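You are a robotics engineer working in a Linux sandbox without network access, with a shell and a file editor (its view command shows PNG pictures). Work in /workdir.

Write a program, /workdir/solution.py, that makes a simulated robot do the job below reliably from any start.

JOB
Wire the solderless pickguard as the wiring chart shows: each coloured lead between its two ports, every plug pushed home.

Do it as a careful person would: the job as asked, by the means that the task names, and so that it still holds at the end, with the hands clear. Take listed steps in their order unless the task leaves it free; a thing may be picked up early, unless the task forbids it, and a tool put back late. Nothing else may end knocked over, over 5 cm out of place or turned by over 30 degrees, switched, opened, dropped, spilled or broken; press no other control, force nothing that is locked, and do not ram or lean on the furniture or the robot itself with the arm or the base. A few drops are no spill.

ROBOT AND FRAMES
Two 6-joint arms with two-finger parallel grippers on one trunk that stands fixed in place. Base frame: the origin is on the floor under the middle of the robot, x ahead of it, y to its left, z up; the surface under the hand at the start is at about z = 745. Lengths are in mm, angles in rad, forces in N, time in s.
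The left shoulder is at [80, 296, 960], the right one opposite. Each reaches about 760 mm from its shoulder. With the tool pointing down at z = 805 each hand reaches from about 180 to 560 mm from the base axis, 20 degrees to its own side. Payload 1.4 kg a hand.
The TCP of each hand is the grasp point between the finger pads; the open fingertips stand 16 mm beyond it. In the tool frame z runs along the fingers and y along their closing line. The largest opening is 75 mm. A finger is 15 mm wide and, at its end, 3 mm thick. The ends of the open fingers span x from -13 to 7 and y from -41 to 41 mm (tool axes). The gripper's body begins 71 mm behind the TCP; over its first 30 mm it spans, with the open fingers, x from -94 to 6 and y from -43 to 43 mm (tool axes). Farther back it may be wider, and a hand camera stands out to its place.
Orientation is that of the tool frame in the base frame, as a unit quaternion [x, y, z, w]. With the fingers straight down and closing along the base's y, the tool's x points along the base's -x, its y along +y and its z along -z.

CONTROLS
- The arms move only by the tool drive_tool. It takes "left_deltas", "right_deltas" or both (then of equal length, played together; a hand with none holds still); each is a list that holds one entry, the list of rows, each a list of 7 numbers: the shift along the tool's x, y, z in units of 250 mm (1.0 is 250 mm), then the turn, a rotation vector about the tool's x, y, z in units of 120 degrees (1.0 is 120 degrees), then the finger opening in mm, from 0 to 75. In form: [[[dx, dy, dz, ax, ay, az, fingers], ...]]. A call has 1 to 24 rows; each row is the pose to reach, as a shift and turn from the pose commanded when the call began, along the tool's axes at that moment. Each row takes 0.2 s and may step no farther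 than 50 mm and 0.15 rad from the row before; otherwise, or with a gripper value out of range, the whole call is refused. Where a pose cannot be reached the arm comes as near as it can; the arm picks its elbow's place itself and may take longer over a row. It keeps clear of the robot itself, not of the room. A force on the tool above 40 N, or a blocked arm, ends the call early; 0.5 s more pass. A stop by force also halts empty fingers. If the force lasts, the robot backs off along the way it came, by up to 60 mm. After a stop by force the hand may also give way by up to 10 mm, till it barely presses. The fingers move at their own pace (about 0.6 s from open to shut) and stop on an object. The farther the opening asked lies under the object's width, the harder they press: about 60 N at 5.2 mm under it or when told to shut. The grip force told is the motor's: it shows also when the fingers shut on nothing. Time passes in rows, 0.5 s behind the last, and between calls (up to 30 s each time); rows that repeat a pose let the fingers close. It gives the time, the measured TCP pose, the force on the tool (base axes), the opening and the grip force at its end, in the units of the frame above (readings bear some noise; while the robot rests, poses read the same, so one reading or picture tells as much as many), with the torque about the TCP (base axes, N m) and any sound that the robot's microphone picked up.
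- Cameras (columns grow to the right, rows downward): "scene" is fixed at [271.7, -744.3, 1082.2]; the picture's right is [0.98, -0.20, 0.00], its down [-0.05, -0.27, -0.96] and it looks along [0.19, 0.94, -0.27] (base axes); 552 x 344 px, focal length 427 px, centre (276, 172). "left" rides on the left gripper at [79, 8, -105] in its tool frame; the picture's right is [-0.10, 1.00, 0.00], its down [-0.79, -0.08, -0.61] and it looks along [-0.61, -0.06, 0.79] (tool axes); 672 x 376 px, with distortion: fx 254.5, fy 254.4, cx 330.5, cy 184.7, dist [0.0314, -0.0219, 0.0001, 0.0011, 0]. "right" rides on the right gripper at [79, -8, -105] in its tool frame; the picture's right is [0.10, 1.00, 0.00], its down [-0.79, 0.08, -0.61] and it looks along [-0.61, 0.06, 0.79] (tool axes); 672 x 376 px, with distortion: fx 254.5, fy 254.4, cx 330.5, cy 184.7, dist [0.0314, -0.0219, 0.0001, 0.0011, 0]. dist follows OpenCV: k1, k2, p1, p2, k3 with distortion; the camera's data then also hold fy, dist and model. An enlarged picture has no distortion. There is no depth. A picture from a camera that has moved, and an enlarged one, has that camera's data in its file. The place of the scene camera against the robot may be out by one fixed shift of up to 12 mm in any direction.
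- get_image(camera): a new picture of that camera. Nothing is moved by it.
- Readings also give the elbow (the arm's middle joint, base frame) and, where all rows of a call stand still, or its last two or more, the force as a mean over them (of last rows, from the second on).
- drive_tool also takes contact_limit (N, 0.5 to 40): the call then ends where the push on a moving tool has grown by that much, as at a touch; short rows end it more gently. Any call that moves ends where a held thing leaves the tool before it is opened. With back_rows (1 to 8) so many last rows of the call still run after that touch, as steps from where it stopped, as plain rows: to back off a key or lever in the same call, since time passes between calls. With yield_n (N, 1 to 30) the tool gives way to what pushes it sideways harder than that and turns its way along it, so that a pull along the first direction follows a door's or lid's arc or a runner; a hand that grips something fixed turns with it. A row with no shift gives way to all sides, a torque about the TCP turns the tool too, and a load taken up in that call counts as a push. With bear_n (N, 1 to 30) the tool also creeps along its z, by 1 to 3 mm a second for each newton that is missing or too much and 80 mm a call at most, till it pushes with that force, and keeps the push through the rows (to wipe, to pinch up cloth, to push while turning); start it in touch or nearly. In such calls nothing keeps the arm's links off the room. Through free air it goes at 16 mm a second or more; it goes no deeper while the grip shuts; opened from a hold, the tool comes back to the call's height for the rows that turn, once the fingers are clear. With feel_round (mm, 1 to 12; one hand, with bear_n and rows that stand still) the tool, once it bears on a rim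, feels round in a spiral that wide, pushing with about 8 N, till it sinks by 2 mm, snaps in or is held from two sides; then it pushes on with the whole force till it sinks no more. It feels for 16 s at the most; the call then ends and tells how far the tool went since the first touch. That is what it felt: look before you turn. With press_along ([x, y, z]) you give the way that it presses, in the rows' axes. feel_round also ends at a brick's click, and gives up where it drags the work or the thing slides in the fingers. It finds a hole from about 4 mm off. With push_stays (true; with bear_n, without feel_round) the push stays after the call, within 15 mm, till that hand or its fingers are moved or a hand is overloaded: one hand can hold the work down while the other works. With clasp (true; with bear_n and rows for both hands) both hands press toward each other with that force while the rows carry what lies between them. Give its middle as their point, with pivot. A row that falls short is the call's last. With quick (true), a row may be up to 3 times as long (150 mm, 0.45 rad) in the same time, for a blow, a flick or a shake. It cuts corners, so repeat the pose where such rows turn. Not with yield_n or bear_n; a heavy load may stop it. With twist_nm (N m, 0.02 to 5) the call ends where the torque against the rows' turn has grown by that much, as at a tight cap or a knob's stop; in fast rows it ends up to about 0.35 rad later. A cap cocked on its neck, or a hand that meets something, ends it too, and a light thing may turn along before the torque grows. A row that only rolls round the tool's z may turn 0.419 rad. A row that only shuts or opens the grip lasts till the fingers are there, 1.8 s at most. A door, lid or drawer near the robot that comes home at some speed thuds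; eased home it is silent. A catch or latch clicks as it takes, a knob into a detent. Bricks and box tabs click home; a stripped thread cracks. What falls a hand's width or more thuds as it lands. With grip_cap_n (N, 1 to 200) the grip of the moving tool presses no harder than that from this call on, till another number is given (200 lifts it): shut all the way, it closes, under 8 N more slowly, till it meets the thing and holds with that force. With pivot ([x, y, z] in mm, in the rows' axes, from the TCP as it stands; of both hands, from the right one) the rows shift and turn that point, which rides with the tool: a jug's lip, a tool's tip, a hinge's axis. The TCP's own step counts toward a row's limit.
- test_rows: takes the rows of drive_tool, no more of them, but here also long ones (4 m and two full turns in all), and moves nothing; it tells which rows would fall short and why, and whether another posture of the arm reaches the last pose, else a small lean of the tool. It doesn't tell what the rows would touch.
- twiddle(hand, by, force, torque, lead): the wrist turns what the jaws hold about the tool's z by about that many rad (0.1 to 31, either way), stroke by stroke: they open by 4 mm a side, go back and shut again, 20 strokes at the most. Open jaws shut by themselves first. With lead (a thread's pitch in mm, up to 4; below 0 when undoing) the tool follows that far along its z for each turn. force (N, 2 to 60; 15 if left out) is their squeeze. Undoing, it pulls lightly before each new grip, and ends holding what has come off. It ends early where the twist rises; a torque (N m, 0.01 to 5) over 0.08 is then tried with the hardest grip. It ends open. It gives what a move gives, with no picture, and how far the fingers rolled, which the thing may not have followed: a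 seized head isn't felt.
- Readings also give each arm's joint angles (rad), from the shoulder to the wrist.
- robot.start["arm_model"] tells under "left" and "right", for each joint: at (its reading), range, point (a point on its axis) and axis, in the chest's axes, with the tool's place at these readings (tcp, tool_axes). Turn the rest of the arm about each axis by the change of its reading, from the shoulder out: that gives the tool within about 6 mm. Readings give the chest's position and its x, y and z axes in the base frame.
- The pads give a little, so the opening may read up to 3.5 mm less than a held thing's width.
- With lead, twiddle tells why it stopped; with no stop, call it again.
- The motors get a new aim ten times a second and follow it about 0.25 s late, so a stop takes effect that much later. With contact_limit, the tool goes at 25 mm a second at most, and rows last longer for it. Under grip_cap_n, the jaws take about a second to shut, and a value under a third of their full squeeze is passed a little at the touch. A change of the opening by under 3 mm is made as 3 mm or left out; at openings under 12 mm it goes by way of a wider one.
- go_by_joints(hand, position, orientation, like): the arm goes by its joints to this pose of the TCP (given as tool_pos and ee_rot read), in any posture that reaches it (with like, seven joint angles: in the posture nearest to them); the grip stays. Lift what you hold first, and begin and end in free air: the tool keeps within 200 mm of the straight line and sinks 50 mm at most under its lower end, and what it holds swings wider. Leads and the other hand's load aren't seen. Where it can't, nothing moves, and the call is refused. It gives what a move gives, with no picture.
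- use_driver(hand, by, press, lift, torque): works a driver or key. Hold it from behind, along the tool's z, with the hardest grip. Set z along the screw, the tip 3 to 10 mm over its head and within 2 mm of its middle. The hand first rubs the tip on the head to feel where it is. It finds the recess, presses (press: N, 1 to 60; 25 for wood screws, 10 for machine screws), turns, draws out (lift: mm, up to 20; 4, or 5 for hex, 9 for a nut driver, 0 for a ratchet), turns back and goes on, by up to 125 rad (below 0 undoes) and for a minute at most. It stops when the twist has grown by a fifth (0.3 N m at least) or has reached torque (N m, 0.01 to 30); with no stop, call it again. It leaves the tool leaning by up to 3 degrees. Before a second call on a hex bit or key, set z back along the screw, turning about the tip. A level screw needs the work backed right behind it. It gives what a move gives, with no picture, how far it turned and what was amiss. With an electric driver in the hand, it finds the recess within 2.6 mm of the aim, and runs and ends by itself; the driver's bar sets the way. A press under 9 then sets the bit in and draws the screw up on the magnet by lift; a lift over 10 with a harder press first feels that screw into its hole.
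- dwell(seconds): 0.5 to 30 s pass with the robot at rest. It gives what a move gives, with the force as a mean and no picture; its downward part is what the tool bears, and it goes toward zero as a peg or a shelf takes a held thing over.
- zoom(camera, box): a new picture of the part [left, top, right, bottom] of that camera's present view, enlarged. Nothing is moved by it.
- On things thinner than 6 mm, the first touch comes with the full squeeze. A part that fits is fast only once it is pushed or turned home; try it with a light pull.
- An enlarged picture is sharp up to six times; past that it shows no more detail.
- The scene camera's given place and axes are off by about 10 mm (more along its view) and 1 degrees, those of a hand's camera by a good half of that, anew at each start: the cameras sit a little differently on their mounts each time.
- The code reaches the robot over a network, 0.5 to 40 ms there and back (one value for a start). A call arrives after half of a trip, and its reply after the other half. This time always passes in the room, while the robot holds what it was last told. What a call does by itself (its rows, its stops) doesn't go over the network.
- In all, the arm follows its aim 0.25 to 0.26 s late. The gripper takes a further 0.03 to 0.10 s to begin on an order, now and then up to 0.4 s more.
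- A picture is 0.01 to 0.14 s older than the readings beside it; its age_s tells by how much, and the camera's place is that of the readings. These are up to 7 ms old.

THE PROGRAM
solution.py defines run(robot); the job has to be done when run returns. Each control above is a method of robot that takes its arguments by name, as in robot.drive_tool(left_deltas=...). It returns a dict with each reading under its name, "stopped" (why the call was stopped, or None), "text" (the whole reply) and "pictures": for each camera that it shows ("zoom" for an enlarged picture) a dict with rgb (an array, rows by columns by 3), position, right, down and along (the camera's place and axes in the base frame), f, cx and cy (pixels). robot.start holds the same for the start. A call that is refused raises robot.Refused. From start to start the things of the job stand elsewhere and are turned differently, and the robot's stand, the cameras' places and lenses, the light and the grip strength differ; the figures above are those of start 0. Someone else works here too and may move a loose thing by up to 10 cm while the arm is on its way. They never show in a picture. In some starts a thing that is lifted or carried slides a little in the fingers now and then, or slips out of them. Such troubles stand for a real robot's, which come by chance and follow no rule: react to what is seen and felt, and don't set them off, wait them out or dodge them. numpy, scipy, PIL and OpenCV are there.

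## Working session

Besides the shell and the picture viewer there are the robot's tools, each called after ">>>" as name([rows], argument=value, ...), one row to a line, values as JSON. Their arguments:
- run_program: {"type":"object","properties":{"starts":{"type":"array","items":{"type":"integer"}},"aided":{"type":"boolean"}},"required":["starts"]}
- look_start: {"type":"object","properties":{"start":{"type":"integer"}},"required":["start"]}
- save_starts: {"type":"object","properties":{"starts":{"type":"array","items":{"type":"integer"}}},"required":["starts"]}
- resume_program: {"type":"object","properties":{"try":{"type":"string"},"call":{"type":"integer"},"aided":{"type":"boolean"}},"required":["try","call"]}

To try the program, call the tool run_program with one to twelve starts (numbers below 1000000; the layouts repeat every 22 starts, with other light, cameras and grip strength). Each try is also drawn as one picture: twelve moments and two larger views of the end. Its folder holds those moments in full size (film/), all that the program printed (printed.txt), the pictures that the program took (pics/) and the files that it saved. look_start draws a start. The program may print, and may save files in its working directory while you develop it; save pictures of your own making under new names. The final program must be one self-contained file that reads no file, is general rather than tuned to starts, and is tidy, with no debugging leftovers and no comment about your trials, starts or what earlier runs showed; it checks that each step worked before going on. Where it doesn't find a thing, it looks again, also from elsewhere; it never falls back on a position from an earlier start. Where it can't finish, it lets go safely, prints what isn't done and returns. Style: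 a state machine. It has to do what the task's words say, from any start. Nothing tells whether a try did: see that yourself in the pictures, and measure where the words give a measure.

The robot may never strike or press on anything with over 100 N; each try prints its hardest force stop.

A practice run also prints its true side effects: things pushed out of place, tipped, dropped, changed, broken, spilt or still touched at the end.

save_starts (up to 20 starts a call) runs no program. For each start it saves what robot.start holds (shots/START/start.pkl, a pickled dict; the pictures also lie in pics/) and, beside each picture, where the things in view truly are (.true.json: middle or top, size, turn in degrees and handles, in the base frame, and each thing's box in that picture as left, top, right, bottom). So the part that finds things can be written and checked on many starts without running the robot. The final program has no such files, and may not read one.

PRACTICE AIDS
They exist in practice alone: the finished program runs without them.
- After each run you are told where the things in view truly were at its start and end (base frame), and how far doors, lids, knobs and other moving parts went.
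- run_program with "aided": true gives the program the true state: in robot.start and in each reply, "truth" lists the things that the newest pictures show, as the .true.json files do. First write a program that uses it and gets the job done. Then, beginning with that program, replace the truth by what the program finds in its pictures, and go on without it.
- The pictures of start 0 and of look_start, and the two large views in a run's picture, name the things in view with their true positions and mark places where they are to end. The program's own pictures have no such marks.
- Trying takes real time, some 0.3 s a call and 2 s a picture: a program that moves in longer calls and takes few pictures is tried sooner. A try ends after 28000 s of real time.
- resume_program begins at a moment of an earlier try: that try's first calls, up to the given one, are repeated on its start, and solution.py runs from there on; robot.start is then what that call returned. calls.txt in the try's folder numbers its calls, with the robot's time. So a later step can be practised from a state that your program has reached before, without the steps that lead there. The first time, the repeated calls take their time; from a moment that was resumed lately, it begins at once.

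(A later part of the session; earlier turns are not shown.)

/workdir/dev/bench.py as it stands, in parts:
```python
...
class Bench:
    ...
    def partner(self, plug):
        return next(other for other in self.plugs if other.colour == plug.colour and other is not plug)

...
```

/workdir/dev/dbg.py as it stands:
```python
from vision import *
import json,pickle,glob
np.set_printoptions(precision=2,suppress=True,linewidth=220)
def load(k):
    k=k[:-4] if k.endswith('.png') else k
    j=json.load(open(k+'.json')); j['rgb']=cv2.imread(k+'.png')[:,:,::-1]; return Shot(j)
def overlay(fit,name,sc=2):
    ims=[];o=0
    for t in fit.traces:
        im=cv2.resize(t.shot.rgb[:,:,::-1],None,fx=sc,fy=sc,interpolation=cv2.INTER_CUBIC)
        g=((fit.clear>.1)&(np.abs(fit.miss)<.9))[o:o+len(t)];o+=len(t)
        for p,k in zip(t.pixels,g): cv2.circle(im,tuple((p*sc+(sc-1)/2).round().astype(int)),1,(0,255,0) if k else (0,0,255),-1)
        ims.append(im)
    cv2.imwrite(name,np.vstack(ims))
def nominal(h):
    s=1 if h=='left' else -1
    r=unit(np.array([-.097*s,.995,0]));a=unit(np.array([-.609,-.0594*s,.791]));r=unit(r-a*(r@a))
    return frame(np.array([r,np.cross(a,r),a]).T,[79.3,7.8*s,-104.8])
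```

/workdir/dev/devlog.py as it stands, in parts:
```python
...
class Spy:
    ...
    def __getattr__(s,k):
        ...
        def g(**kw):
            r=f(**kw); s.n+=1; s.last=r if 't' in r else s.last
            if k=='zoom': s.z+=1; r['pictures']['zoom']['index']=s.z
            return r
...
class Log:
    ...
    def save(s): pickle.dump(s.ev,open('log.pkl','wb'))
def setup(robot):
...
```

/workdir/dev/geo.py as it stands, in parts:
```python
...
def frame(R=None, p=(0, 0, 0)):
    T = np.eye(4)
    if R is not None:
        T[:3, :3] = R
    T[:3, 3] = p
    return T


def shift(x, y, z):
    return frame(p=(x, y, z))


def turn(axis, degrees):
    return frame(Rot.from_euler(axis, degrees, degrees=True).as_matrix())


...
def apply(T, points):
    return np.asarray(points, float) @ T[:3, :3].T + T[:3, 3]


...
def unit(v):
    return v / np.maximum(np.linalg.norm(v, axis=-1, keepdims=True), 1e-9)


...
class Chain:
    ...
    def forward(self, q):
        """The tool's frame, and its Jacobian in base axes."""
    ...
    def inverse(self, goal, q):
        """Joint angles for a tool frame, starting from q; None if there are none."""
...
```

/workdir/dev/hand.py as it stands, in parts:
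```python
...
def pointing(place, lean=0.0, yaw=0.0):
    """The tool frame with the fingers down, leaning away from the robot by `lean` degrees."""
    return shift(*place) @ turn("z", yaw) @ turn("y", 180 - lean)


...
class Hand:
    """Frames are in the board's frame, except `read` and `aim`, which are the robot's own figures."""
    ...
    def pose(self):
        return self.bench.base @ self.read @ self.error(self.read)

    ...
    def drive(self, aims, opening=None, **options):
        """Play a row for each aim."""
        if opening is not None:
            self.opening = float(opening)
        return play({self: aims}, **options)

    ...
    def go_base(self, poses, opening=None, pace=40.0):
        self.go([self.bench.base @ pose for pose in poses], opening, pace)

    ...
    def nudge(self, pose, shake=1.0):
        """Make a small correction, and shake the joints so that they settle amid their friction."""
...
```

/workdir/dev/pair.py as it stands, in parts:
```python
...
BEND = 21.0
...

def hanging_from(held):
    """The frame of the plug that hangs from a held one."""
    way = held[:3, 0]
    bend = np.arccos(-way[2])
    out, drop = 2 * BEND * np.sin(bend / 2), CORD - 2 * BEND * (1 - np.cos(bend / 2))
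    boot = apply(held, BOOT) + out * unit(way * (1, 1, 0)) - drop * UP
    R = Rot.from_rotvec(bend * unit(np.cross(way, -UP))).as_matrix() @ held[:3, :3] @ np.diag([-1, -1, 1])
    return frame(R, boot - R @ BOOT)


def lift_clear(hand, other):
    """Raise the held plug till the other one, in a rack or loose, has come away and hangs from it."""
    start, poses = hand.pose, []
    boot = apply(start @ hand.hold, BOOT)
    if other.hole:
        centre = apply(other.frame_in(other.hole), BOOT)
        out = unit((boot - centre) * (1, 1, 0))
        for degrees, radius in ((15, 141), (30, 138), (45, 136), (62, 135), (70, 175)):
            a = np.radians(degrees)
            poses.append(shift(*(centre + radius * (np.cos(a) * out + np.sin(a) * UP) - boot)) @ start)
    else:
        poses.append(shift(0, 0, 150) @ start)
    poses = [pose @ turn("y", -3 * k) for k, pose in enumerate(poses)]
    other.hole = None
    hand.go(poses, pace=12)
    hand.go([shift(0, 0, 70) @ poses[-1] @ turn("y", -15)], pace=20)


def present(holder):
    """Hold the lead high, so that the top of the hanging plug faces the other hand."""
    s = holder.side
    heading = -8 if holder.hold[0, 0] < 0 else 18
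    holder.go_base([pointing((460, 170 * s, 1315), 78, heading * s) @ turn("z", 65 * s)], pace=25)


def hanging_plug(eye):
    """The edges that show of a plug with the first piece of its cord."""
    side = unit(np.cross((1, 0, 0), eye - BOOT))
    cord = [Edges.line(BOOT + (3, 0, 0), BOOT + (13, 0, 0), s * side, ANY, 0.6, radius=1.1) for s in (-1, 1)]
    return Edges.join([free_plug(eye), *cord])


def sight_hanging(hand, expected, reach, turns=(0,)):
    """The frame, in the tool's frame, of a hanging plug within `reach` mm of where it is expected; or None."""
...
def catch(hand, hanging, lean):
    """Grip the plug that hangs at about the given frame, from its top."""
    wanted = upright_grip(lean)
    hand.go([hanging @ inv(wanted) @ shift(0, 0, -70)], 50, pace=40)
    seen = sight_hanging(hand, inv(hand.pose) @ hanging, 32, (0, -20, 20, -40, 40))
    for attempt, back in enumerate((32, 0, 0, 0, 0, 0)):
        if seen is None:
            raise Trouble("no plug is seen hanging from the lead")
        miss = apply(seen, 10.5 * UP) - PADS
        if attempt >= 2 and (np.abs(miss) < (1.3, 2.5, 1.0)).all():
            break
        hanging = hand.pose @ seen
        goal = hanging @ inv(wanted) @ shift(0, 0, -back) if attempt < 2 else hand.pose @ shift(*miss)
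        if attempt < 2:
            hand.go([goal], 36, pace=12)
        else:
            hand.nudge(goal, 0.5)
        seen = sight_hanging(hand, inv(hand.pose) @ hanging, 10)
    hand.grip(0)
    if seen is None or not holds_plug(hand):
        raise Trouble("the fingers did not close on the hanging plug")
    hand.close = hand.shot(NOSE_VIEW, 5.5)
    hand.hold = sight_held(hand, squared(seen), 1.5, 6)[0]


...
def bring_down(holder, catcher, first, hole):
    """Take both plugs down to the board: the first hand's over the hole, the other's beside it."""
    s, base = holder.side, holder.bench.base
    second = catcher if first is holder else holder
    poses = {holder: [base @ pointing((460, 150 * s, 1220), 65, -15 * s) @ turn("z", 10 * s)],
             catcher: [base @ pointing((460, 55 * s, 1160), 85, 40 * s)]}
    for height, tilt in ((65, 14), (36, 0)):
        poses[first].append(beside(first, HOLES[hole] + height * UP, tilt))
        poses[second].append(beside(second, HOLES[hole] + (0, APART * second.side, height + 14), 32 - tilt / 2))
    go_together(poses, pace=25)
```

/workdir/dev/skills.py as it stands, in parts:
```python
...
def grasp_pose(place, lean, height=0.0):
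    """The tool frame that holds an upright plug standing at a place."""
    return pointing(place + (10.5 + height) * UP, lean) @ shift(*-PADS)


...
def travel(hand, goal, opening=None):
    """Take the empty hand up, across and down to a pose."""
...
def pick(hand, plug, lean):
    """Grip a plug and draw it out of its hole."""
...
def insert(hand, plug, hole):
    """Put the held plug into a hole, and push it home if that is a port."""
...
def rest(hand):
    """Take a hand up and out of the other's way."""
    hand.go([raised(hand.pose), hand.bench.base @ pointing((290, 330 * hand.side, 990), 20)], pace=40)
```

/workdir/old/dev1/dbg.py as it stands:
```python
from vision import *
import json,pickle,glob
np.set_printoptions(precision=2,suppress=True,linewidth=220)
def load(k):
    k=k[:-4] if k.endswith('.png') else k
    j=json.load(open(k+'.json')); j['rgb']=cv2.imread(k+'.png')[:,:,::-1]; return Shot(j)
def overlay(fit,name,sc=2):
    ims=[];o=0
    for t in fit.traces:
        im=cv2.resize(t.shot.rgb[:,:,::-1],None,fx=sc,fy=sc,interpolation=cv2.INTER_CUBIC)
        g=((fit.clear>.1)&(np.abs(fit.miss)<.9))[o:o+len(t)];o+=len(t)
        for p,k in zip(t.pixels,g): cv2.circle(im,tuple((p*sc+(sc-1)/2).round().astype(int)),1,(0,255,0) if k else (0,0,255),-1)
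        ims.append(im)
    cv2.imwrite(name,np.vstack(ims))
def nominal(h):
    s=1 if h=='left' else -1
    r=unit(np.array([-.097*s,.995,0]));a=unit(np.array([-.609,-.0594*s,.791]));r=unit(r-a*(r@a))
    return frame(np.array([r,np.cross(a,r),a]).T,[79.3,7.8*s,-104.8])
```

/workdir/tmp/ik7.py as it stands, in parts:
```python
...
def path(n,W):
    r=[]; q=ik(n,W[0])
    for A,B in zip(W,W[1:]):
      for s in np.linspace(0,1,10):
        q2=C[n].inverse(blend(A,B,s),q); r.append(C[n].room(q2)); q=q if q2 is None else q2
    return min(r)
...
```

View /workdir/tmp/m.png

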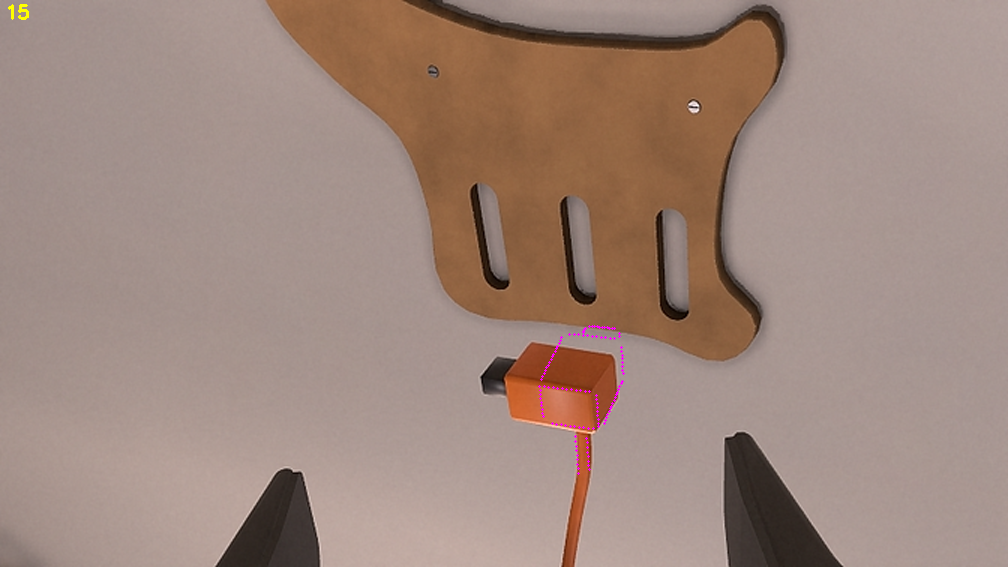

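View /workdir/runs/015_start0/film.png

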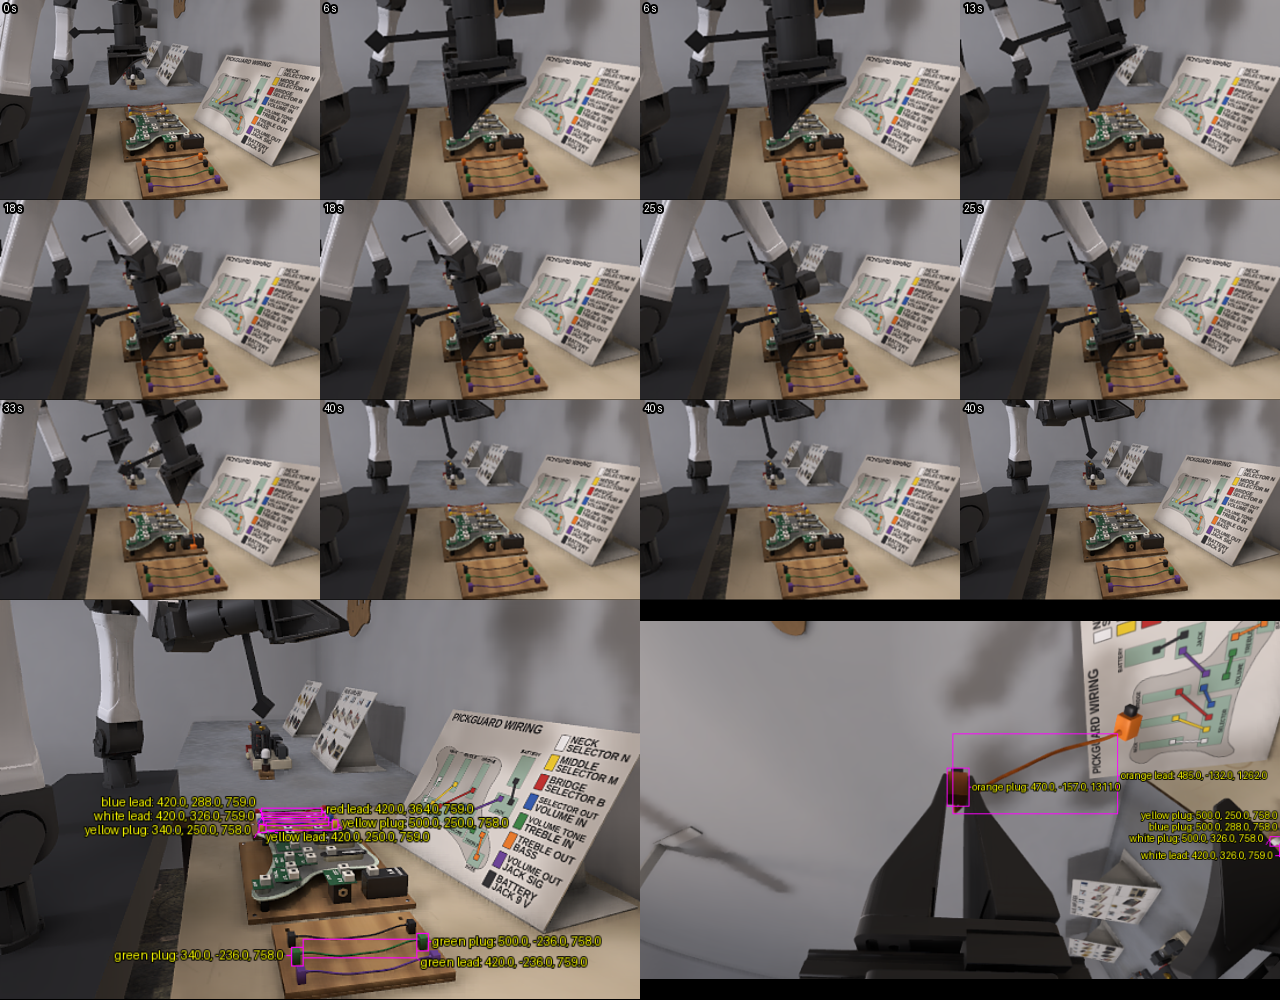

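```bash
cd /workdir; cat > tmp/rp.py <<'E'
# replay helpers
import sys,glob,pickle,time; sys.path.insert(0,'/workdir/dev')
from devlog import *
from dbg import load
class Run:
    def __init__(s,r):
        s.dir=glob.glob(f'/workdir/runs/{r}*')[0]; s.fs=sorted(glob.glob(s.dir+'/pics/*_zoom.png'),key=lambda f:int(f.split('/')[-1].split('_')[0]))
        s.ev=pickle.load(open(s.dir+'/log.pkl','rb'))
    def shot(s,i):
        sh=load(s.fs[i]); sh.picture={'index':i}; return sh
class FakeHand:
    mask=Hand.mask
    def __init__(s,e,shot):
        s.mount,s.width,s.name,s.read,s._s=e['mount'],e['width'],e['hand'],e['read'],shot; s.bench=Bench(); s.bench.note=s.note; s.close=shot
    def note(s,kind,hand=None,**k): s.noted=k
    def shot(s,*a): return s._s
E
cat > tmp/t1.py <<'E'
from rp import *
r=Run('015'); e=r.ev[-1]; h=FakeHand(e,r.shot(15)); t=time.time()
print(sight_hanging(h,e['expected'],32,range(-180,180,20)),h.noted['fit'].share,time.time()-t)
from dbg import overlay; overlay(h.noted['fit'],'tmp/m.png')
E
python3 tmp/t1.py
```

```text
[[ -1.     0.05  -0.02 -24.48]
 [  0.     0.46   0.89  -1.84]
 [  0.06   0.88  -0.46  98.03]
 [  0.     0.     0.     1.  ]] 0.6884057971014492 1.6774353981018066
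```

View /workdir/tmp/m.png

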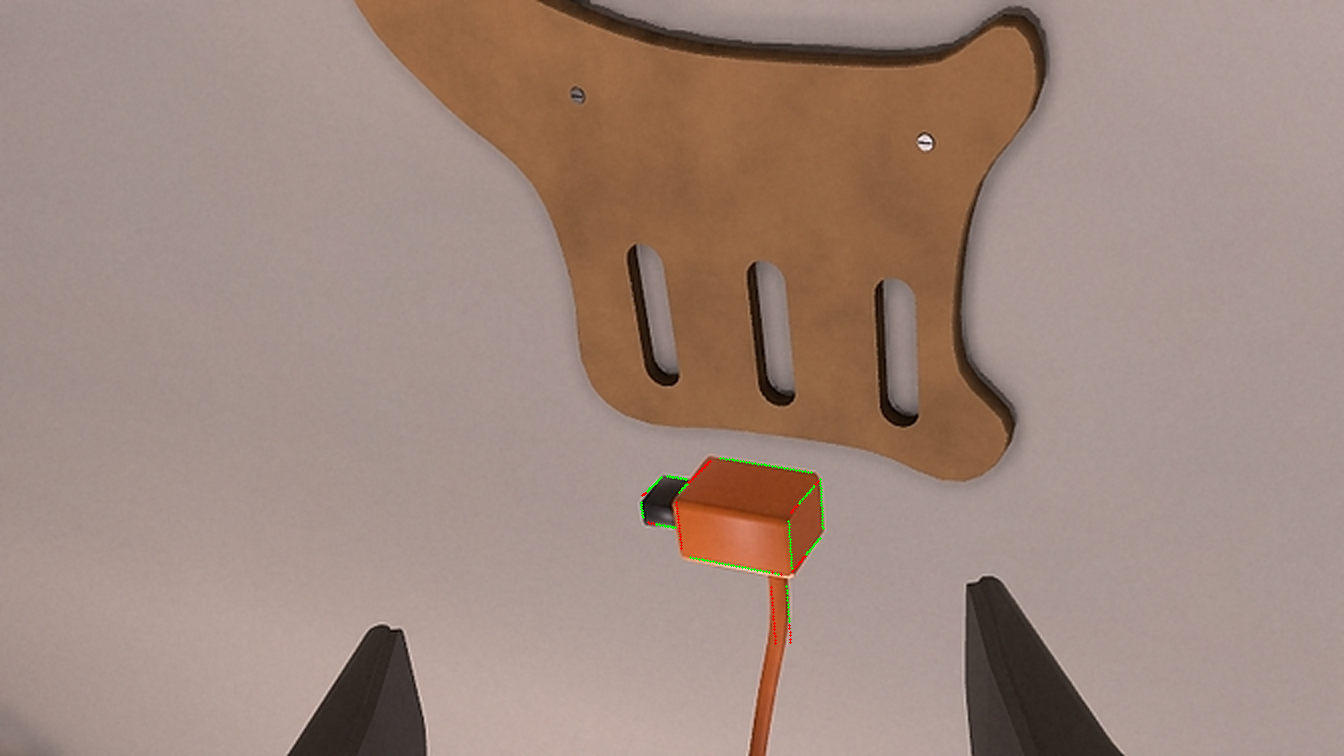

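```bash
cd /workdir; cp solution.py tmp/sol_seq.py; cat > solution.py <<'E'
import sys; sys.path.insert(0,'/workdir/dev')
from devlog import *
def run(robot):
    robot,bench,(L,R),log=setup(robot); c='orange'
    try:
        p=next(p for p in bench.plugs if (p.colour,p.facing)==(c,1)); q=bench.partner(p)
        H,K=R,L; s=-1; B=inv(bench.base)
        pick(H,p,16); lift_clear(H,q); present(H)
        K.go_base([pointing((485,135*s,1175),100,45*s)@shift(0,0,-90)],50)
        az=lambda v: np.degrees(np.arctan2(v[1],v[0]))*s
        for lean,head,roll in ((78,-8,65),)*3+((78,-30,65),)*2+((78,-45,65),(78,-45,90),(78,-45,90),(78,-45,40),(78,-55,15),(78,-55,15),(78,-8,65),(78,-8,90),(78,-8,65)):
            H.go_base([pointing((460,170*s,1315),lean,head*s)@turn('z',roll*s)],pace=25); robot.dwell(seconds=1.5)
            P=H.pose@H.hold; Q=hanging_from(P)
            G=sight_hanging(K,inv(K.pose)@shift(0,0,12)@Q,36,range(-180,180,20))
            tr=[t['centre'] for t in robot.lastany.get('truth',[]) if t['name']==c+' plug']
            if G is None: print(lean,head,roll,'none',tr); continue
            W=B@K.pose@G; Q=B@Q; P=B@P
            print(lean,head,roll,'exit az %.0f el %.0f'%(az(-P[:3,0]),np.degrees(np.arcsin(P[2,0]))),'pred %.0f seen %.0f dip %.0f'%(az(-Q[:3,2]),az(-W[:3,2]),np.degrees(np.arcsin(W[2,2]))),'held',apply(P,(0,0,8)).round(),'pred',apply(Q,(0,0,8)).round(),'seen',apply(W,(0,0,8)).round(),tr)
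    finally: log.save()
E
sed -i "s/r=f(\*\*kw); s.n+=1;/r=f(**kw); s.n+=1; s.lastany=r;/" dev/devlog.py
```

```text
(no output)
```

>>> run_program(starts=[0], aided=true)

```text
start 0: the program ran to its end; ended at 127 s after 75 calls; force stops 0; side effects: lm orange lead a is still touched; picture: runs/016_start0/film.png
truly, at the start (base frame, mm): white lead middle [420.0, 326.0, 759.0]; white plug middle [340.0, 326.0, 758.0], turned 0.0 degrees; white plug middle [500.0, 326.0, 758.0], turned 180.0 degrees; yellow lead middle [420.0, 250.0, 759.0]; yellow plug middle [340.0, 250.0, 758.0], turned 0.0 degrees; yellow plug middle [500.0, 250.0, 758.0], turned 180.0 degrees; red lead middle [420.0, 364.0, 759.0]; red plug middle [340.0, 364.0, 758.0], turned 0.0 degrees; red plug middle [500.0, 364.0, 758.0], turned 180.0 degrees; blue lead middle [420.0, 288.0, 759.0]; blue plug middle [340.0, 288.0, 758.0], turned 0.0 degrees; blue plug middle [500.0, 288.0, 758.0], turned 180.0 degrees; green lead middle [420.0, -236.0, 759.0]; green plug middle [340.0, -236.0, 758.0], turned 0.0 degrees; green plug middle [500.0, -236.0, 758.0], turned 180.0 degrees; orange lead middle [420.0, -160.0, 759.0]
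truly, at the end (base frame, mm): white lead middle [420.0, 326.0, 759.0]; white plug middle [340.0, 326.0, 758.0], turned 0.0 degrees; white plug middle [500.0, 326.0, 758.0], turned 180.0 degrees; yellow lead middle [420.0, 250.0, 759.0]; yellow plug middle [340.0, 250.0, 758.0], turned 0.0 degrees; yellow plug middle [500.0, 250.0, 758.0], turned 180.0 degrees; red lead middle [420.0, 364.0, 759.0]; red plug middle [340.0, 364.0, 758.0], turned 0.0 degrees; blue lead middle [420.0, 288.0, 759.0]; blue plug middle [340.0, 288.0, 758.0], turned 0.0 degrees; blue plug middle [500.0, 288.0, 758.0], turned 180.0 degrees; green lead middle [420.0, -236.0, 759.0]; green plug middle [340.0, -236.0, 758.0], turned 0.0 degrees; green plug middle [500.0, -236.0, 758.0], turned 180.0 degrees; orange lead middle [486.0, -139.0, 1261.0]; orange plug middle [473.0, -159.0, 1312.0], turned 75.0 degrees
78 -8 65 exit az 102 el 21 pred 31 seen 92 dip -4 held [ 471. -169. 1315.] pred [ 480. -130. 1182.] seen [ 483. -128. 1209.] []
78 -8 65 exit az 102 el 20 pred 32 seen 92 dip -3 held [ 472. -168. 1312.] pred [ 480. -129. 1179.] seen [ 484. -128. 1205.] []
78 -8 65 exit az 103 el 20 pred 32 seen 91 dip -4 held [ 472. -168. 1310.] pred [ 481. -130. 1177.] seen [ 485. -126. 1202.] []
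78 -30 65 exit az 80 el 21 pred 10 seen 71 dip -4 held [ 472. -164. 1312.] pred [ 465. -124. 1179.] seen [ 472. -118. 1204.] []
78 -30 65 exit az 80 el 21 pred 9 seen 70 dip -4 held [ 472. -164. 1313.] pred [ 465. -125. 1180.] seen [ 470. -118. 1204.] []
78 -45 65 exit az 65 el 20 pred -6 seen 55 dip -4 held [ 468. -162. 1313.] pred [ 451. -126. 1179.] seen [ 456. -115. 1203.] []
78 -45 90 exit az 59 el -3 pred -19 seen 38 dip -4 held [ 469. -161. 1310.] pred [ 450. -130. 1167.] seen [ 457. -120. 1189.] []
78 -45 90 exit az 59 el -3 pred -19 seen 37 dip -5 held [ 469. -162. 1312.] pred [ 451. -131. 1169.] seen [ 457. -121. 1192.] []
78 -45 40 exit az 77 el 42 pred 18 seen 71 dip -4 held [ 470. -161. 1314.] pred [ 461. -122. 1190.] seen [ 457. -113. 1214.] []
78 -55 15 exit az 94 el 60 pred 63 seen 80 dip -3 held [ 467. -160. 1313.] pred [ 470. -123. 1197.] seen [ 454. -113. 1222.] []
78 -55 15 exit az 94 el 60 pred 62 seen 80 dip -3 held [ 468. -159. 1314.] pred [ 470. -121. 1198.] seen [ 454. -113. 1222.] []
78 -8 65 exit az 103 el 20 pred 33 seen 93 dip -3 held [ 472. -169. 1310.] pred [ 481. -130. 1177.] seen [ 480. -130. 1200.] []
78 -8 90 exit az 96 el -3 pred 18 seen 78 dip -4 held [ 472. -169. 1310.] pred [ 476. -134. 1167.] seen [ 480. -139. 1191.] []
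78 -8 65 exit az 102 el 21 pred 31 seen 93 dip -4 held [ 473. -169. 1314.] pred [ 482. -130. 1181.] seen [ 481. -133. 1206.] []
```

```bash
cd /workdir/dev; python3 - <<'E'
s=open('pair.py').read()
old=s[s.index("def hanging_from"):s.index("def lift_clear")]
new='''def hanging_from(held):
    """The frame of the plug that hangs from a held one. Its top turns to where the cord leaves."""
    bend, out = np.arccos(-held[2, 0]), unit(held[:3, 0] * (1, 1, 0))
    boot = apply(held, BOOT) + 2 * BEND * np.sin(bend / 2) * out - (CORD - 2 * BEND * (1 - np.cos(bend / 2))) * UP
    R = np.c_[UP, np.cross(out, UP), out]
    return frame(R, boot - R @ BOOT)


'''
s=s.replace(old,new)
old=s[s.index("def present"):s.index("def hanging_plug")]
new='''def present(holder):
    """Hold the lead high, so that the top of the hanging plug faces the other hand."""
    s = holder.side
    pose = pointing((0, 0, 0), 78) @ turn("z", -78 * s * np.sign(holder.hold[0, 0]))
    back = -(pose @ holder.hold)[:3, 0]
    heading = 58 * s - np.degrees(np.arctan2(back[1], back[0]))
    holder.go_base([shift(460, 150 * s, 1320) @ turn("z", heading) @ pose], pace=25)


'''
s=s.replace(old,new)
s=s.replace('''    hand.go([hanging @ inv(wanted) @ shift(0, 0, -70)], 50, pace=40)
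    seen = sight_hanging(hand, inv(hand.pose) @ hanging, 32, (0, -20, 20, -40, 40))''','''    hanging = shift(0, 0, 15) @ hanging
    hand.go([hanging @ inv(wanted) @ shift(0, 0, -70)], 50, pace=40)
    seen = sight_hanging(hand, inv(hand.pose) @ hanging, 32, range(-60, 61, 20))''')
s=s.replace("65, -15 * s) @ turn","65, -25 * s) @ turn").replace("(460, 150 * s, 1220)","(460, 135 * s, 1220)").replace("(460, 55 * s, 1160)","(460, 40 * s, 1160)")
open('pair.py','w').write(s)
E
cd ..; cp tmp/sol_seq.py solution.py
```

```text
(no output)
```

>>> run_program(starts=[0])

```text
start 0: the program crashed; ended at 185 s after 167 calls; force stops 0; side effects: lm black lead a is still touched; lm black lead b is still touched; picture: runs/017_start0/film.png
truly, at the start (base frame, mm): white lead middle [420.0, 326.0, 759.0]; white plug middle [340.0, 326.0, 758.0], turned 0.0 degrees; white plug middle [500.0, 326.0, 758.0], turned 180.0 degrees; yellow lead middle [420.0, 250.0, 759.0]; yellow plug middle [340.0, 250.0, 758.0], turned 0.0 degrees; yellow plug middle [500.0, 250.0, 758.0], turned 180.0 degrees; red lead middle [420.0, 364.0, 759.0]; red plug middle [340.0, 364.0, 758.0], turned 0.0 degrees; red plug middle [500.0, 364.0, 758.0], turned 180.0 degrees; blue lead middle [420.0, 288.0, 759.0]; blue plug middle [340.0, 288.0, 758.0], turned 0.0 degrees; blue plug middle [500.0, 288.0, 758.0], turned 180.0 degrees; green lead middle [420.0, -236.0, 759.0]; green plug middle [340.0, -236.0, 758.0], turned 0.0 degrees; green plug middle [500.0, -236.0, 758.0], turned 180.0 degrees; orange lead middle [420.0, -160.0, 759.0]
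truly, at the end (base frame, mm): white lead middle [420.0, 326.0, 759.0]; white plug middle [340.0, 326.0, 758.0], turned 0.0 degrees; white plug middle [500.0, 326.0, 758.0], turned 180.0 degrees; yellow lead middle [420.0, 250.0, 759.0]; yellow plug middle [340.0, 250.0, 758.0], turned 0.0 degrees; yellow plug middle [500.0, 250.0, 758.0], turned 180.0 degrees; red lead middle [420.0, 364.0, 759.0]; red plug middle [340.0, 364.0, 758.0], turned 0.0 degrees; red plug middle [500.0, 364.0, 758.0], turned 180.0 degrees; blue lead middle [420.0, 288.0, 759.0]; blue plug middle [340.0, 288.0, 758.0], turned 0.0 degrees; blue plug middle [500.0, 288.0, 758.0], turned 180.0 degrees; green lead middle [420.0, -236.0, 759.0]; green plug middle [340.0, -236.0, 758.0], turned 0.0 degrees; green plug middle [500.0, -236.0, 758.0], turned 180.0 degrees; orange lead middle [372.0, -87.0, 794.0]
Traceback (most recent call last):
  File "solution.py", line 19, in run
    K.fix(); H.fix()
    ~~~~~^^
  File "/workdir/dev/hand.py", line 217, in fix
    raise Trouble(f"the {self.name} camera does not recognise the board")
hand.Trouble: the left camera does not recognise the board
```

```bash
cd /workdir; cut -c1-170 runs/017*/notes.txt | sed -n '15,200p' | grep -v 'l   fix.*, \|r   fix.*, '
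```

```text
29 t28.4 r     held  [ 1.33 -0.   20.46] up [-10.53   0.04] yaw 180 share 0.70 113 [14]
34 t42.2 l     hanging  [-7.34 11.37 81.52] up [ -7.15 -13.2 ] yaw -177 share 0.83 241 [15]
36 t44.2 l     hanging  [ 1.47  3.54 52.55] up [-11.24  -0.92] yaw 180 share 0.84 246 [16]
38 t45.4 l     hanging  [ 6.25 -0.07 20.26] up [-12.19  -0.05] yaw 180 share 0.84 251 [17]
40 t48.0 l     hanging  [ 2.31  0.02 19.75] up [-11.79   0.18] yaw 180 share 0.84 253 [18]
42 t50.6 l     hanging  [ 1.   -0.28 20.88] up [-11.5   0.2] yaw 180 share 0.85 253 [19]
44 t53.2 l     hanging  [ 2.36 -0.21 20.84] up [-11.8    0.13] yaw 180 share 0.85 253 [20]
46 t54.5 l     held  [ 2.32  0.04 20.86] up [-11.71   0.13] yaw -180 share 0.70 117 [21]
47 t54.5 SCENE 22
50 t61.7 SCENE 23
51 t61.7 l   fix [ -57.13 -105.06  111.11] jump [ 1.68  4.36 -4.44] 1.1 deg share 0.91 1543 [24] w 10.9
52 t61.7 r   fix [ -61.97 -224.62  130.12] jump [-1.05  0.77  4.67] 0.5 deg share 0.74 1757 [25] w 10.9
54 t63.4 l   fix [ -57.91 -107.93   95.03] jump [0.24 0.54 0.36] 0.1 deg share 0.92 1471 [26] w 10.9
57 t66.3 l     held  [ 2.28  0.04 20.88] up [-11.32   0.01] yaw 180 share 0.72 114 [28]
57 t66.3 l      line miss=[-1.65 -1.52 -0.3 ] tilt=0.18
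60 t69.1 l     held  [ 2.39  0.06 20.84] up [-11.59  -0.11] yaw 180 share 0.63 115 [30]
60 t69.1 l      line miss=[-1.8  -1.62  0.76] tilt=0.34
63 t72.0 l     held  [ 2.33  0.07 20.82] up [-11.32  -0.1 ] yaw 180 share 0.72 113 [32]
63 t72.0 l      line miss=[ 0.57 -0.22  2.51] tilt=0.03
66 t74.8 l     held  [ 2.33  0.08 20.81] up [-11.32  -0.19] yaw 180 share 0.65 113 [34]
66 t74.8 l      line miss=[0.01 1.13 0.55] tilt=0.22
69 t77.6 l     held  [ 2.33  0.03 20.81] up [-11.3    0.13] yaw 180 share 0.71 114 [36]
69 t77.6 l      line miss=[0.85 0.76 3.21] tilt=0.31
72 t80.4 l     held  [ 2.58  0.05 20.78] up [-12.05   0.31] yaw 180 share 0.61 116 [38]
72 t80.4 l      line miss=[ 0.69 -3.25  4.81] tilt=0.76
75 t83.2 l     held  [ 2.37 -0.02 20.75] up [-11.3    0.58] yaw -180 share 0.71 117 [40]
75 t83.2 l      line miss=[-0.04  0.8   1.12] tilt=0.87
78 t86.0 l     held  [ 2.37  0.09 20.74] up [-11.29   0.18] yaw 180 share 0.71 112 [42]
78 t86.0 l      line miss=[-0.02 -0.11  0.6 ] tilt=0.34
80 t90.0 l drive ['heard: snap'] None F [-0.1 -0.4 11.8] w 10.9
80 t90.0 l      push depth=18.0 force=12.2 snapped=True
83 t91.1 l      sunk out=0.26 off=[-0.14 -0.18  0.26]
87 t97.0 r   fix [ -62.33 -224.95  129.38] jump [-0.36 -0.33 -0.73] 0.1 deg share 0.82 1759 [45] w 10.9
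89 t101.7 r   fix [-103.01 -124.32   93.83] jump [ 1.11 -0.88  0.67] 0.1 deg share 0.88 1550 [46] w 10.9
92 t104.6 r     held  [ 1.46 -0.05 20.48] up [-10.81   0.31] yaw 180 share 0.71 111 [48]
92 t104.6 r      line miss=[-0.77  0.73  1.6 ] tilt=0.35
95 t107.4 r     held  [ 1.45  0.06 20.5 ] up [-10.78   0.18] yaw 179 share 0.70 115 [50]
95 t107.4 r      line miss=[1.7  0.31 1.85] tilt=0.16
98 t110.2 r     held  [ 1.45  0.04 20.51] up [-10.81   0.09] yaw 179 share 0.68 114 [52]
98 t110.2 r      line miss=[0.31 0.68 1.97] tilt=0.1
101 t113.1 r     held  [ 1.44  0.05 20.52] up [-10.81  -0.05] yaw 179 share 0.70 114 [54]
101 t113.1 r      line miss=[ 0.79 -0.29  2.2 ] tilt=0.32
104 t115.9 r     held  [ 1.89 -0.11 20.54] up [-12.26   0.07] yaw 179 share 0.60 112 [56]
104 t115.9 r      line miss=[-1.67  0.09  1.4 ] tilt=1.57
107 t118.7 r     held  [ 1.47  0.02 20.46] up [-10.76  -0.06] yaw 179 share 0.73 115 [58]
107 t118.7 r      line miss=[ 0.85 -0.27  3.3 ] tilt=1.58
110 t121.5 r     held  [ 1.48  0.   20.47] up [-10.81  -0.06] yaw 179 share 0.69 114 [60]
110 t121.5 r      line miss=[0.39 0.89 1.54] tilt=0.45
113 t124.3 r     held  [ 1.48  0.12 20.46] up [-10.8   -0.12] yaw 179 share 0.67 117 [62]
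113 t124.3 r      line miss=[ 0.06 -1.13  1.47] tilt=0.15
116 t127.2 r     held  [ 1.48  0.13 20.47] up [-10.8   -0.11] yaw 179 share 0.62 118 [64]
116 t127.2 r      line miss=[-0.46 -0.28  2.09] tilt=0.25
117 t130.4 r drive ['heard: snap'] None F [-0.8 -1.2 15.8] w 10.9
117 t130.4 r      push depth=15.0 force=15.9 snapped=True
120 t131.3 r      sunk out=0.03 off=[-0.25  0.17  0.03]
124 t135.8 r   fix [-41.98 -62.5  152.36] jump [-0.02 -0.48  1.05] 0.3 deg share 0.87 1509 [67] w 74.9
126 t136.7 r   fix [-41.38 -61.38 150.71] jump [-0.42  0.14 -0.51] 0.1 deg share 0.87 1505 [68] w 74.9
127 t136.7 OVERVIEW 69
128 t139.4 ===== black ('BATTERY', 'JACK 9V') [24, 12]
130 t141.1 r   fix [ -81.43 -245.41  142.06] jump [ 0.72 -0.26  0.66] 0.1 deg share 0.88 1513 [70] w 24.0
132 t142.4 r   fix [ -82.75 -245.97   70.78] jump [-0.41 -0.13 -0.42] 0.1 deg share 0.86 1052 [71] w 24.0
135 t143.3 r     standing ('black', 1, 'rack -80 -243') [ -80.07 -242.8    14.16] up [-0.85 -1.02] yaw 1 share 0.59 179 [73]
137 t144.9 r   fix [ -80.23 -242.79   35.53] jump [-0.12  0.44  0.18] 0.1 deg share 0.82 662 [74] w 24.0
139 t147.6 r   fix [ -82.29 -241.19   32.12] jump [-0.34 -0.1  -0.11] 0.1 deg share 0.80 648 [75] w 24.0
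141 t150.3 r   fix [ -82.2  -242.4    34.13] jump [ 0.45  0.33 -0.24] 0.1 deg share 0.81 660 [76] w 24.0
147 t153.4 r     held  [ 1.41  0.   19.48] up [-10.56   0.27] yaw 180 share 0.71 113 [80]
152 t167.5 l     hanging  [-11.57  15.47  78.75] up [-18.74 -13.05] yaw -177 share 0.79 257 [81]
154 t169.6 l     hanging  [ 5.83  1.63 51.66] up [-22.89  -0.85] yaw 179 share 0.82 258 [82]
156 t170.8 l     hanging  [ 6.97 -2.7  21.13] up [-24.22   0.4 ] yaw 178 share 0.77 265 [83]
158 t173.4 l     hanging  [ 2.84  0.48 19.65] up [-23.97   0.34] yaw 178 share 0.81 266 [84]
160 t176.0 l     hanging  [ 3.57  0.54 20.8 ] up [-23.68   0.32] yaw 178 share 0.79 265 [85]
162 t177.4 l     held  [ 4.99 -0.04 19.51] up [-23.09   0.38] yaw 180 share 0.80 132 [86]
163 t177.4 SCENE 87
166 t184.5 SCENE 88
167 t184.5 l lost [ -49.8  -107.55  173.35] share 0.35 634 [89]
```

View /workdir/runs/017_start0/film.png

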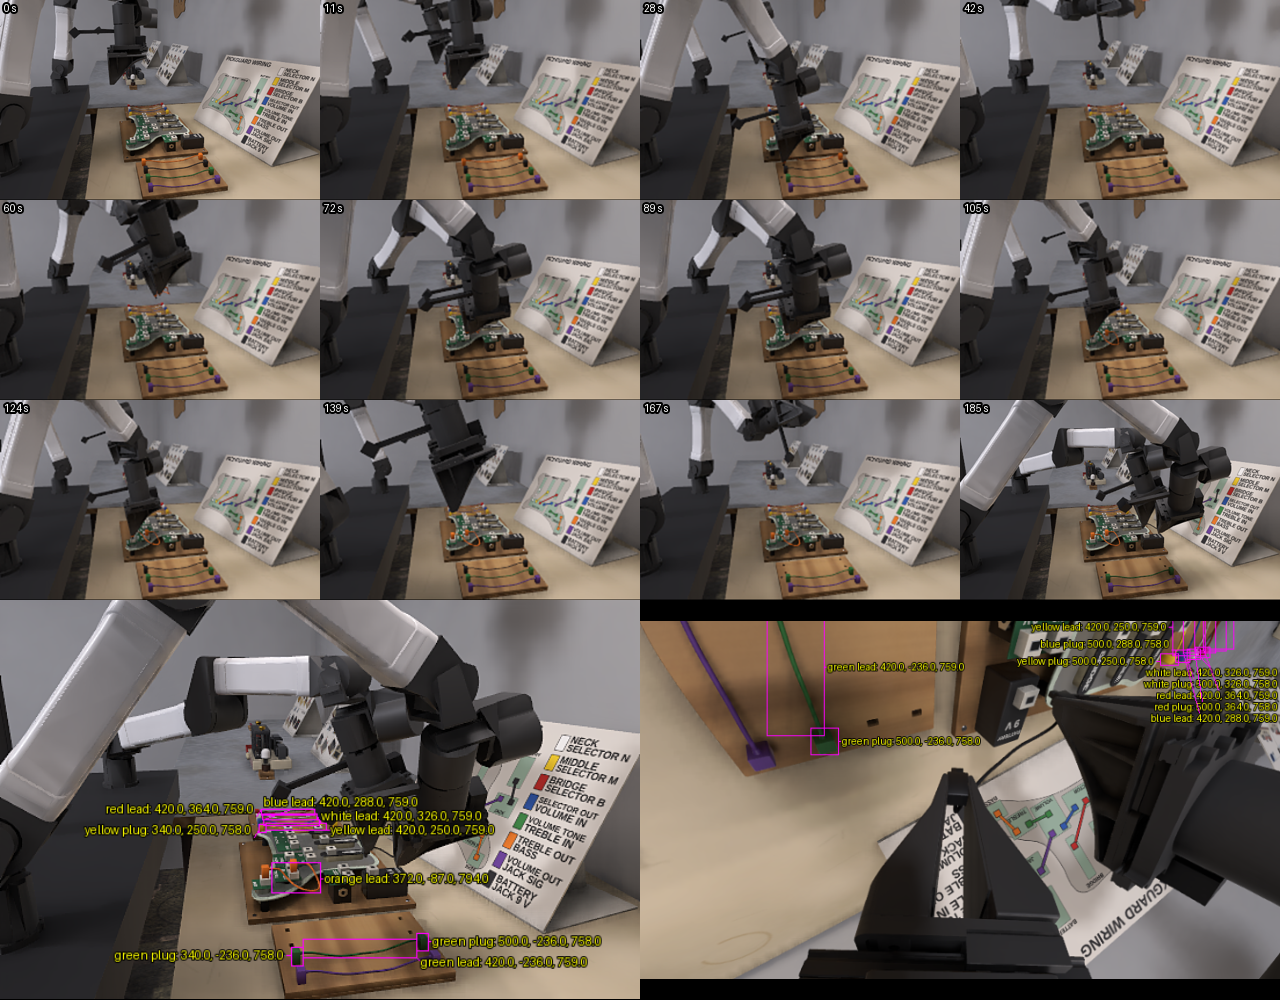

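```bash
cd /workdir; python3 tmp/ov.py 017 2 1.3 89 69 23 88 81 86
```

```text
(no output)
```

View /workdir/tmp/m.png

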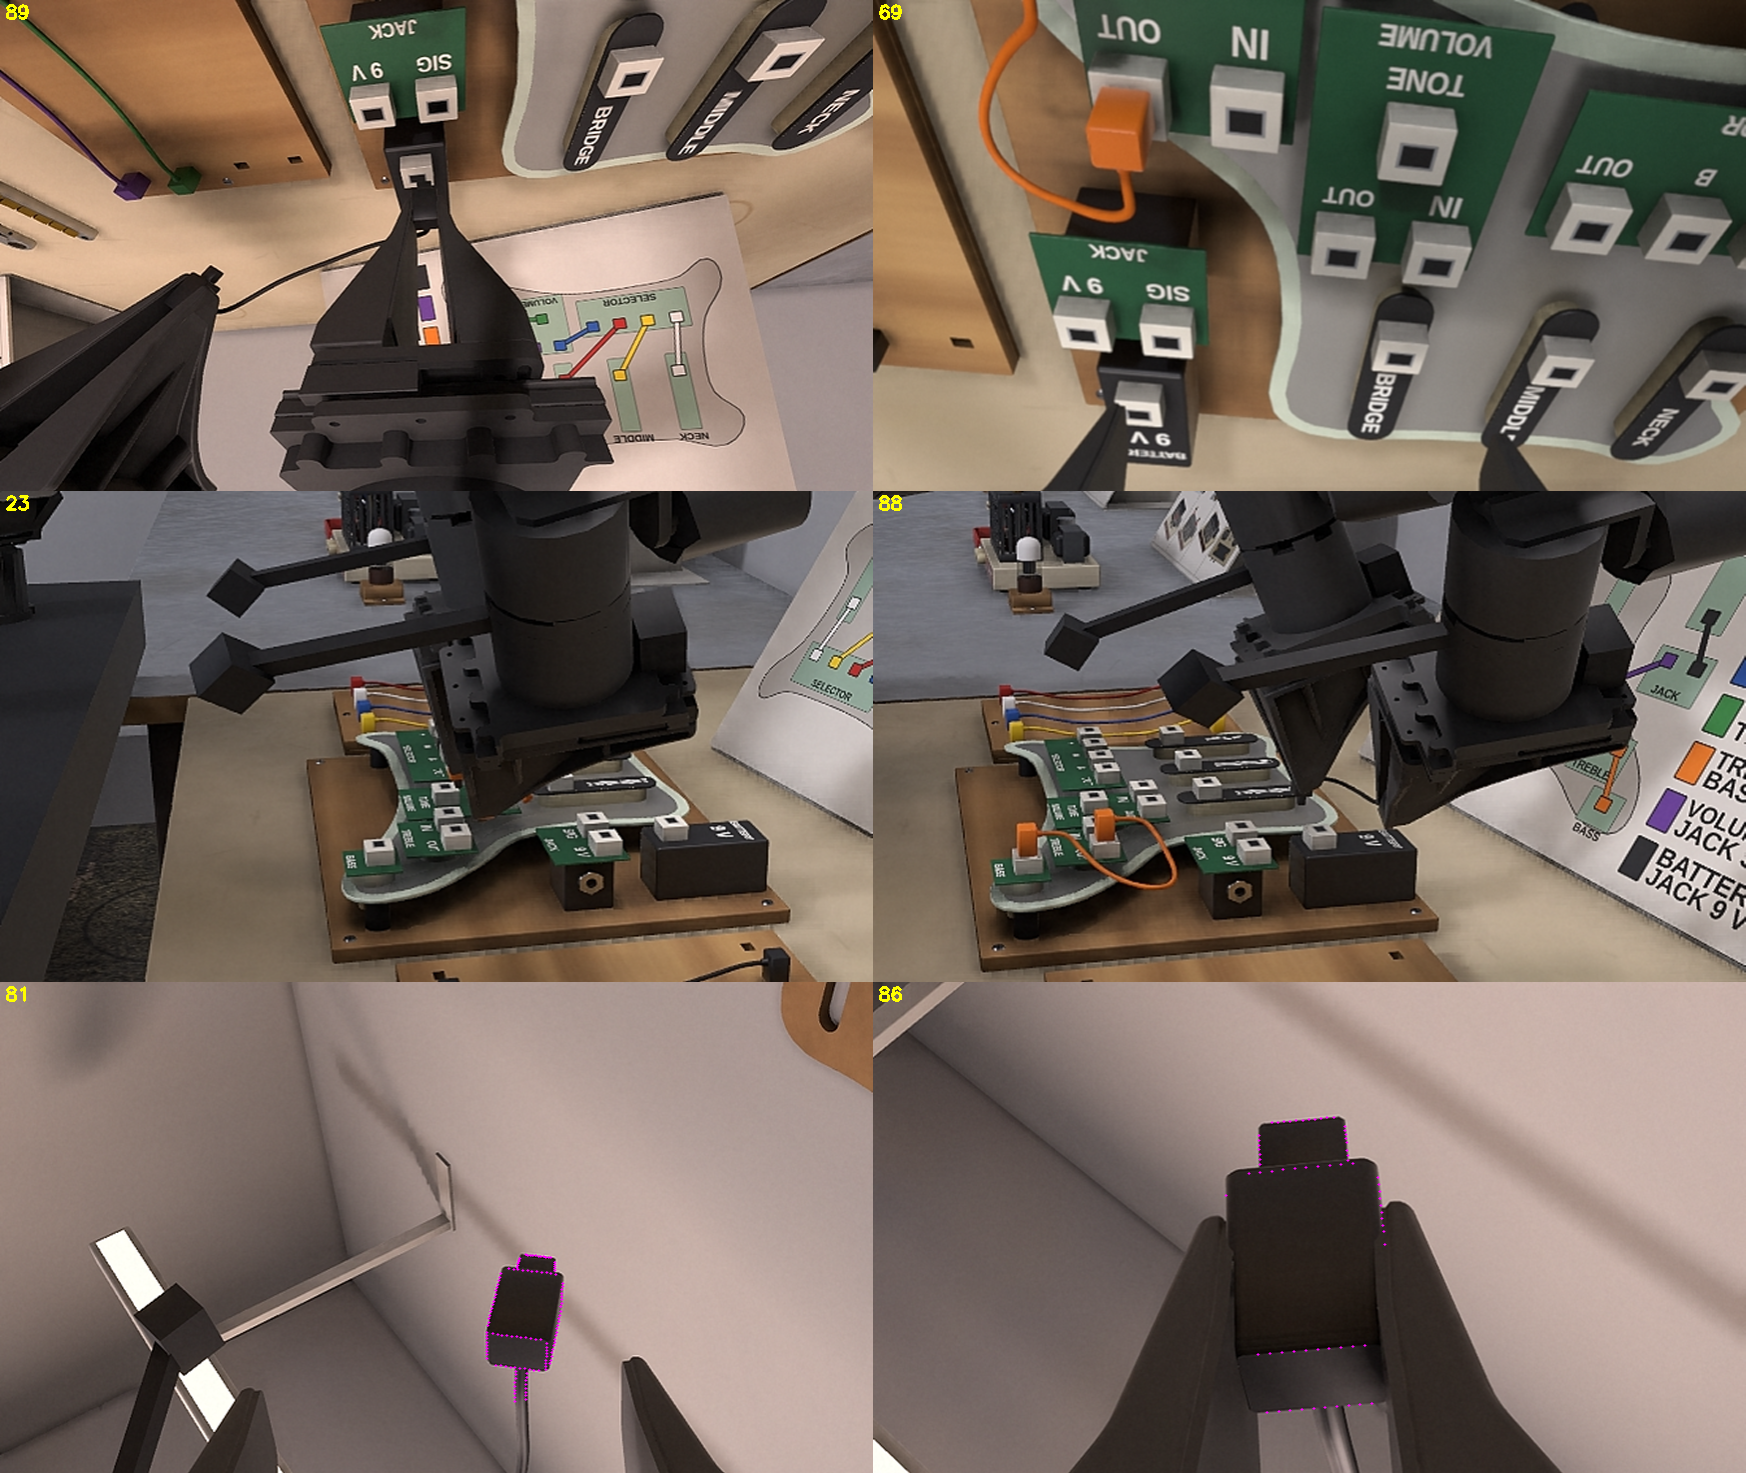

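```bash
cd /workdir; cat > solution.py <<'E'
import sys; sys.path.insert(0,'/workdir/dev')
from devlog import *
def run(robot):
    robot,bench,(L,R),log=setup(robot)
    try:
      for h,port in ((R,'BASS'),(L,'VOLUME OUT')):
        G=grasp_pose(HOLES[port],14,12); travel(h,G,11); h.fix(); h.nudge(G); h.fix()
        A=h.aim.copy(); q=h.chain.inverse(A,h.joints); F=lambda d: h.chain.forward(q+d)[0]
        sw=np.array([1,1,-1,2,2,2])*0.007
        S=dict(dither=[F(sw*(1-k/8)*(-1)**k) for k in range(8)]+[A],
               long=[F(1.5*sw*(1-k/16)*(-1)**k) for k in range(16)]+[A],
               uni=[F(sw*1.5*k) for k in (1,1,.75,.5,.3,.15,0)],
               unibig=[F(sw*np.array([1,-1,-1,1,1,1])*3*k) for k in (.5,1,1,.75,.5,.3,.15,.07,0)],
               updown=[shift(0,0,k)@A for k in (4,8,8,6,4,2,1,0)],
               still=[A]*3)
        for n,rows in S.items():
            T=[];Rd=[]
            for k in range(7):
                h.drive(rows); h.fix(keep=False); T.append(apply(h.pose,(0,0,27))); Rd.append(apply(h.read,(0,0,27)))
            T=np.array(T);Rd=np.array(Rd); print(h.name,n,'true sd',T.std(0,ddof=1),'read sd',Rd.std(0,ddof=1),'diff sd',(T-Rd).std(0,ddof=1),'mean',T.mean(0)-HOLES[port])
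        rest(h)
    finally: log.save()
E
```

```text
(no output)
```

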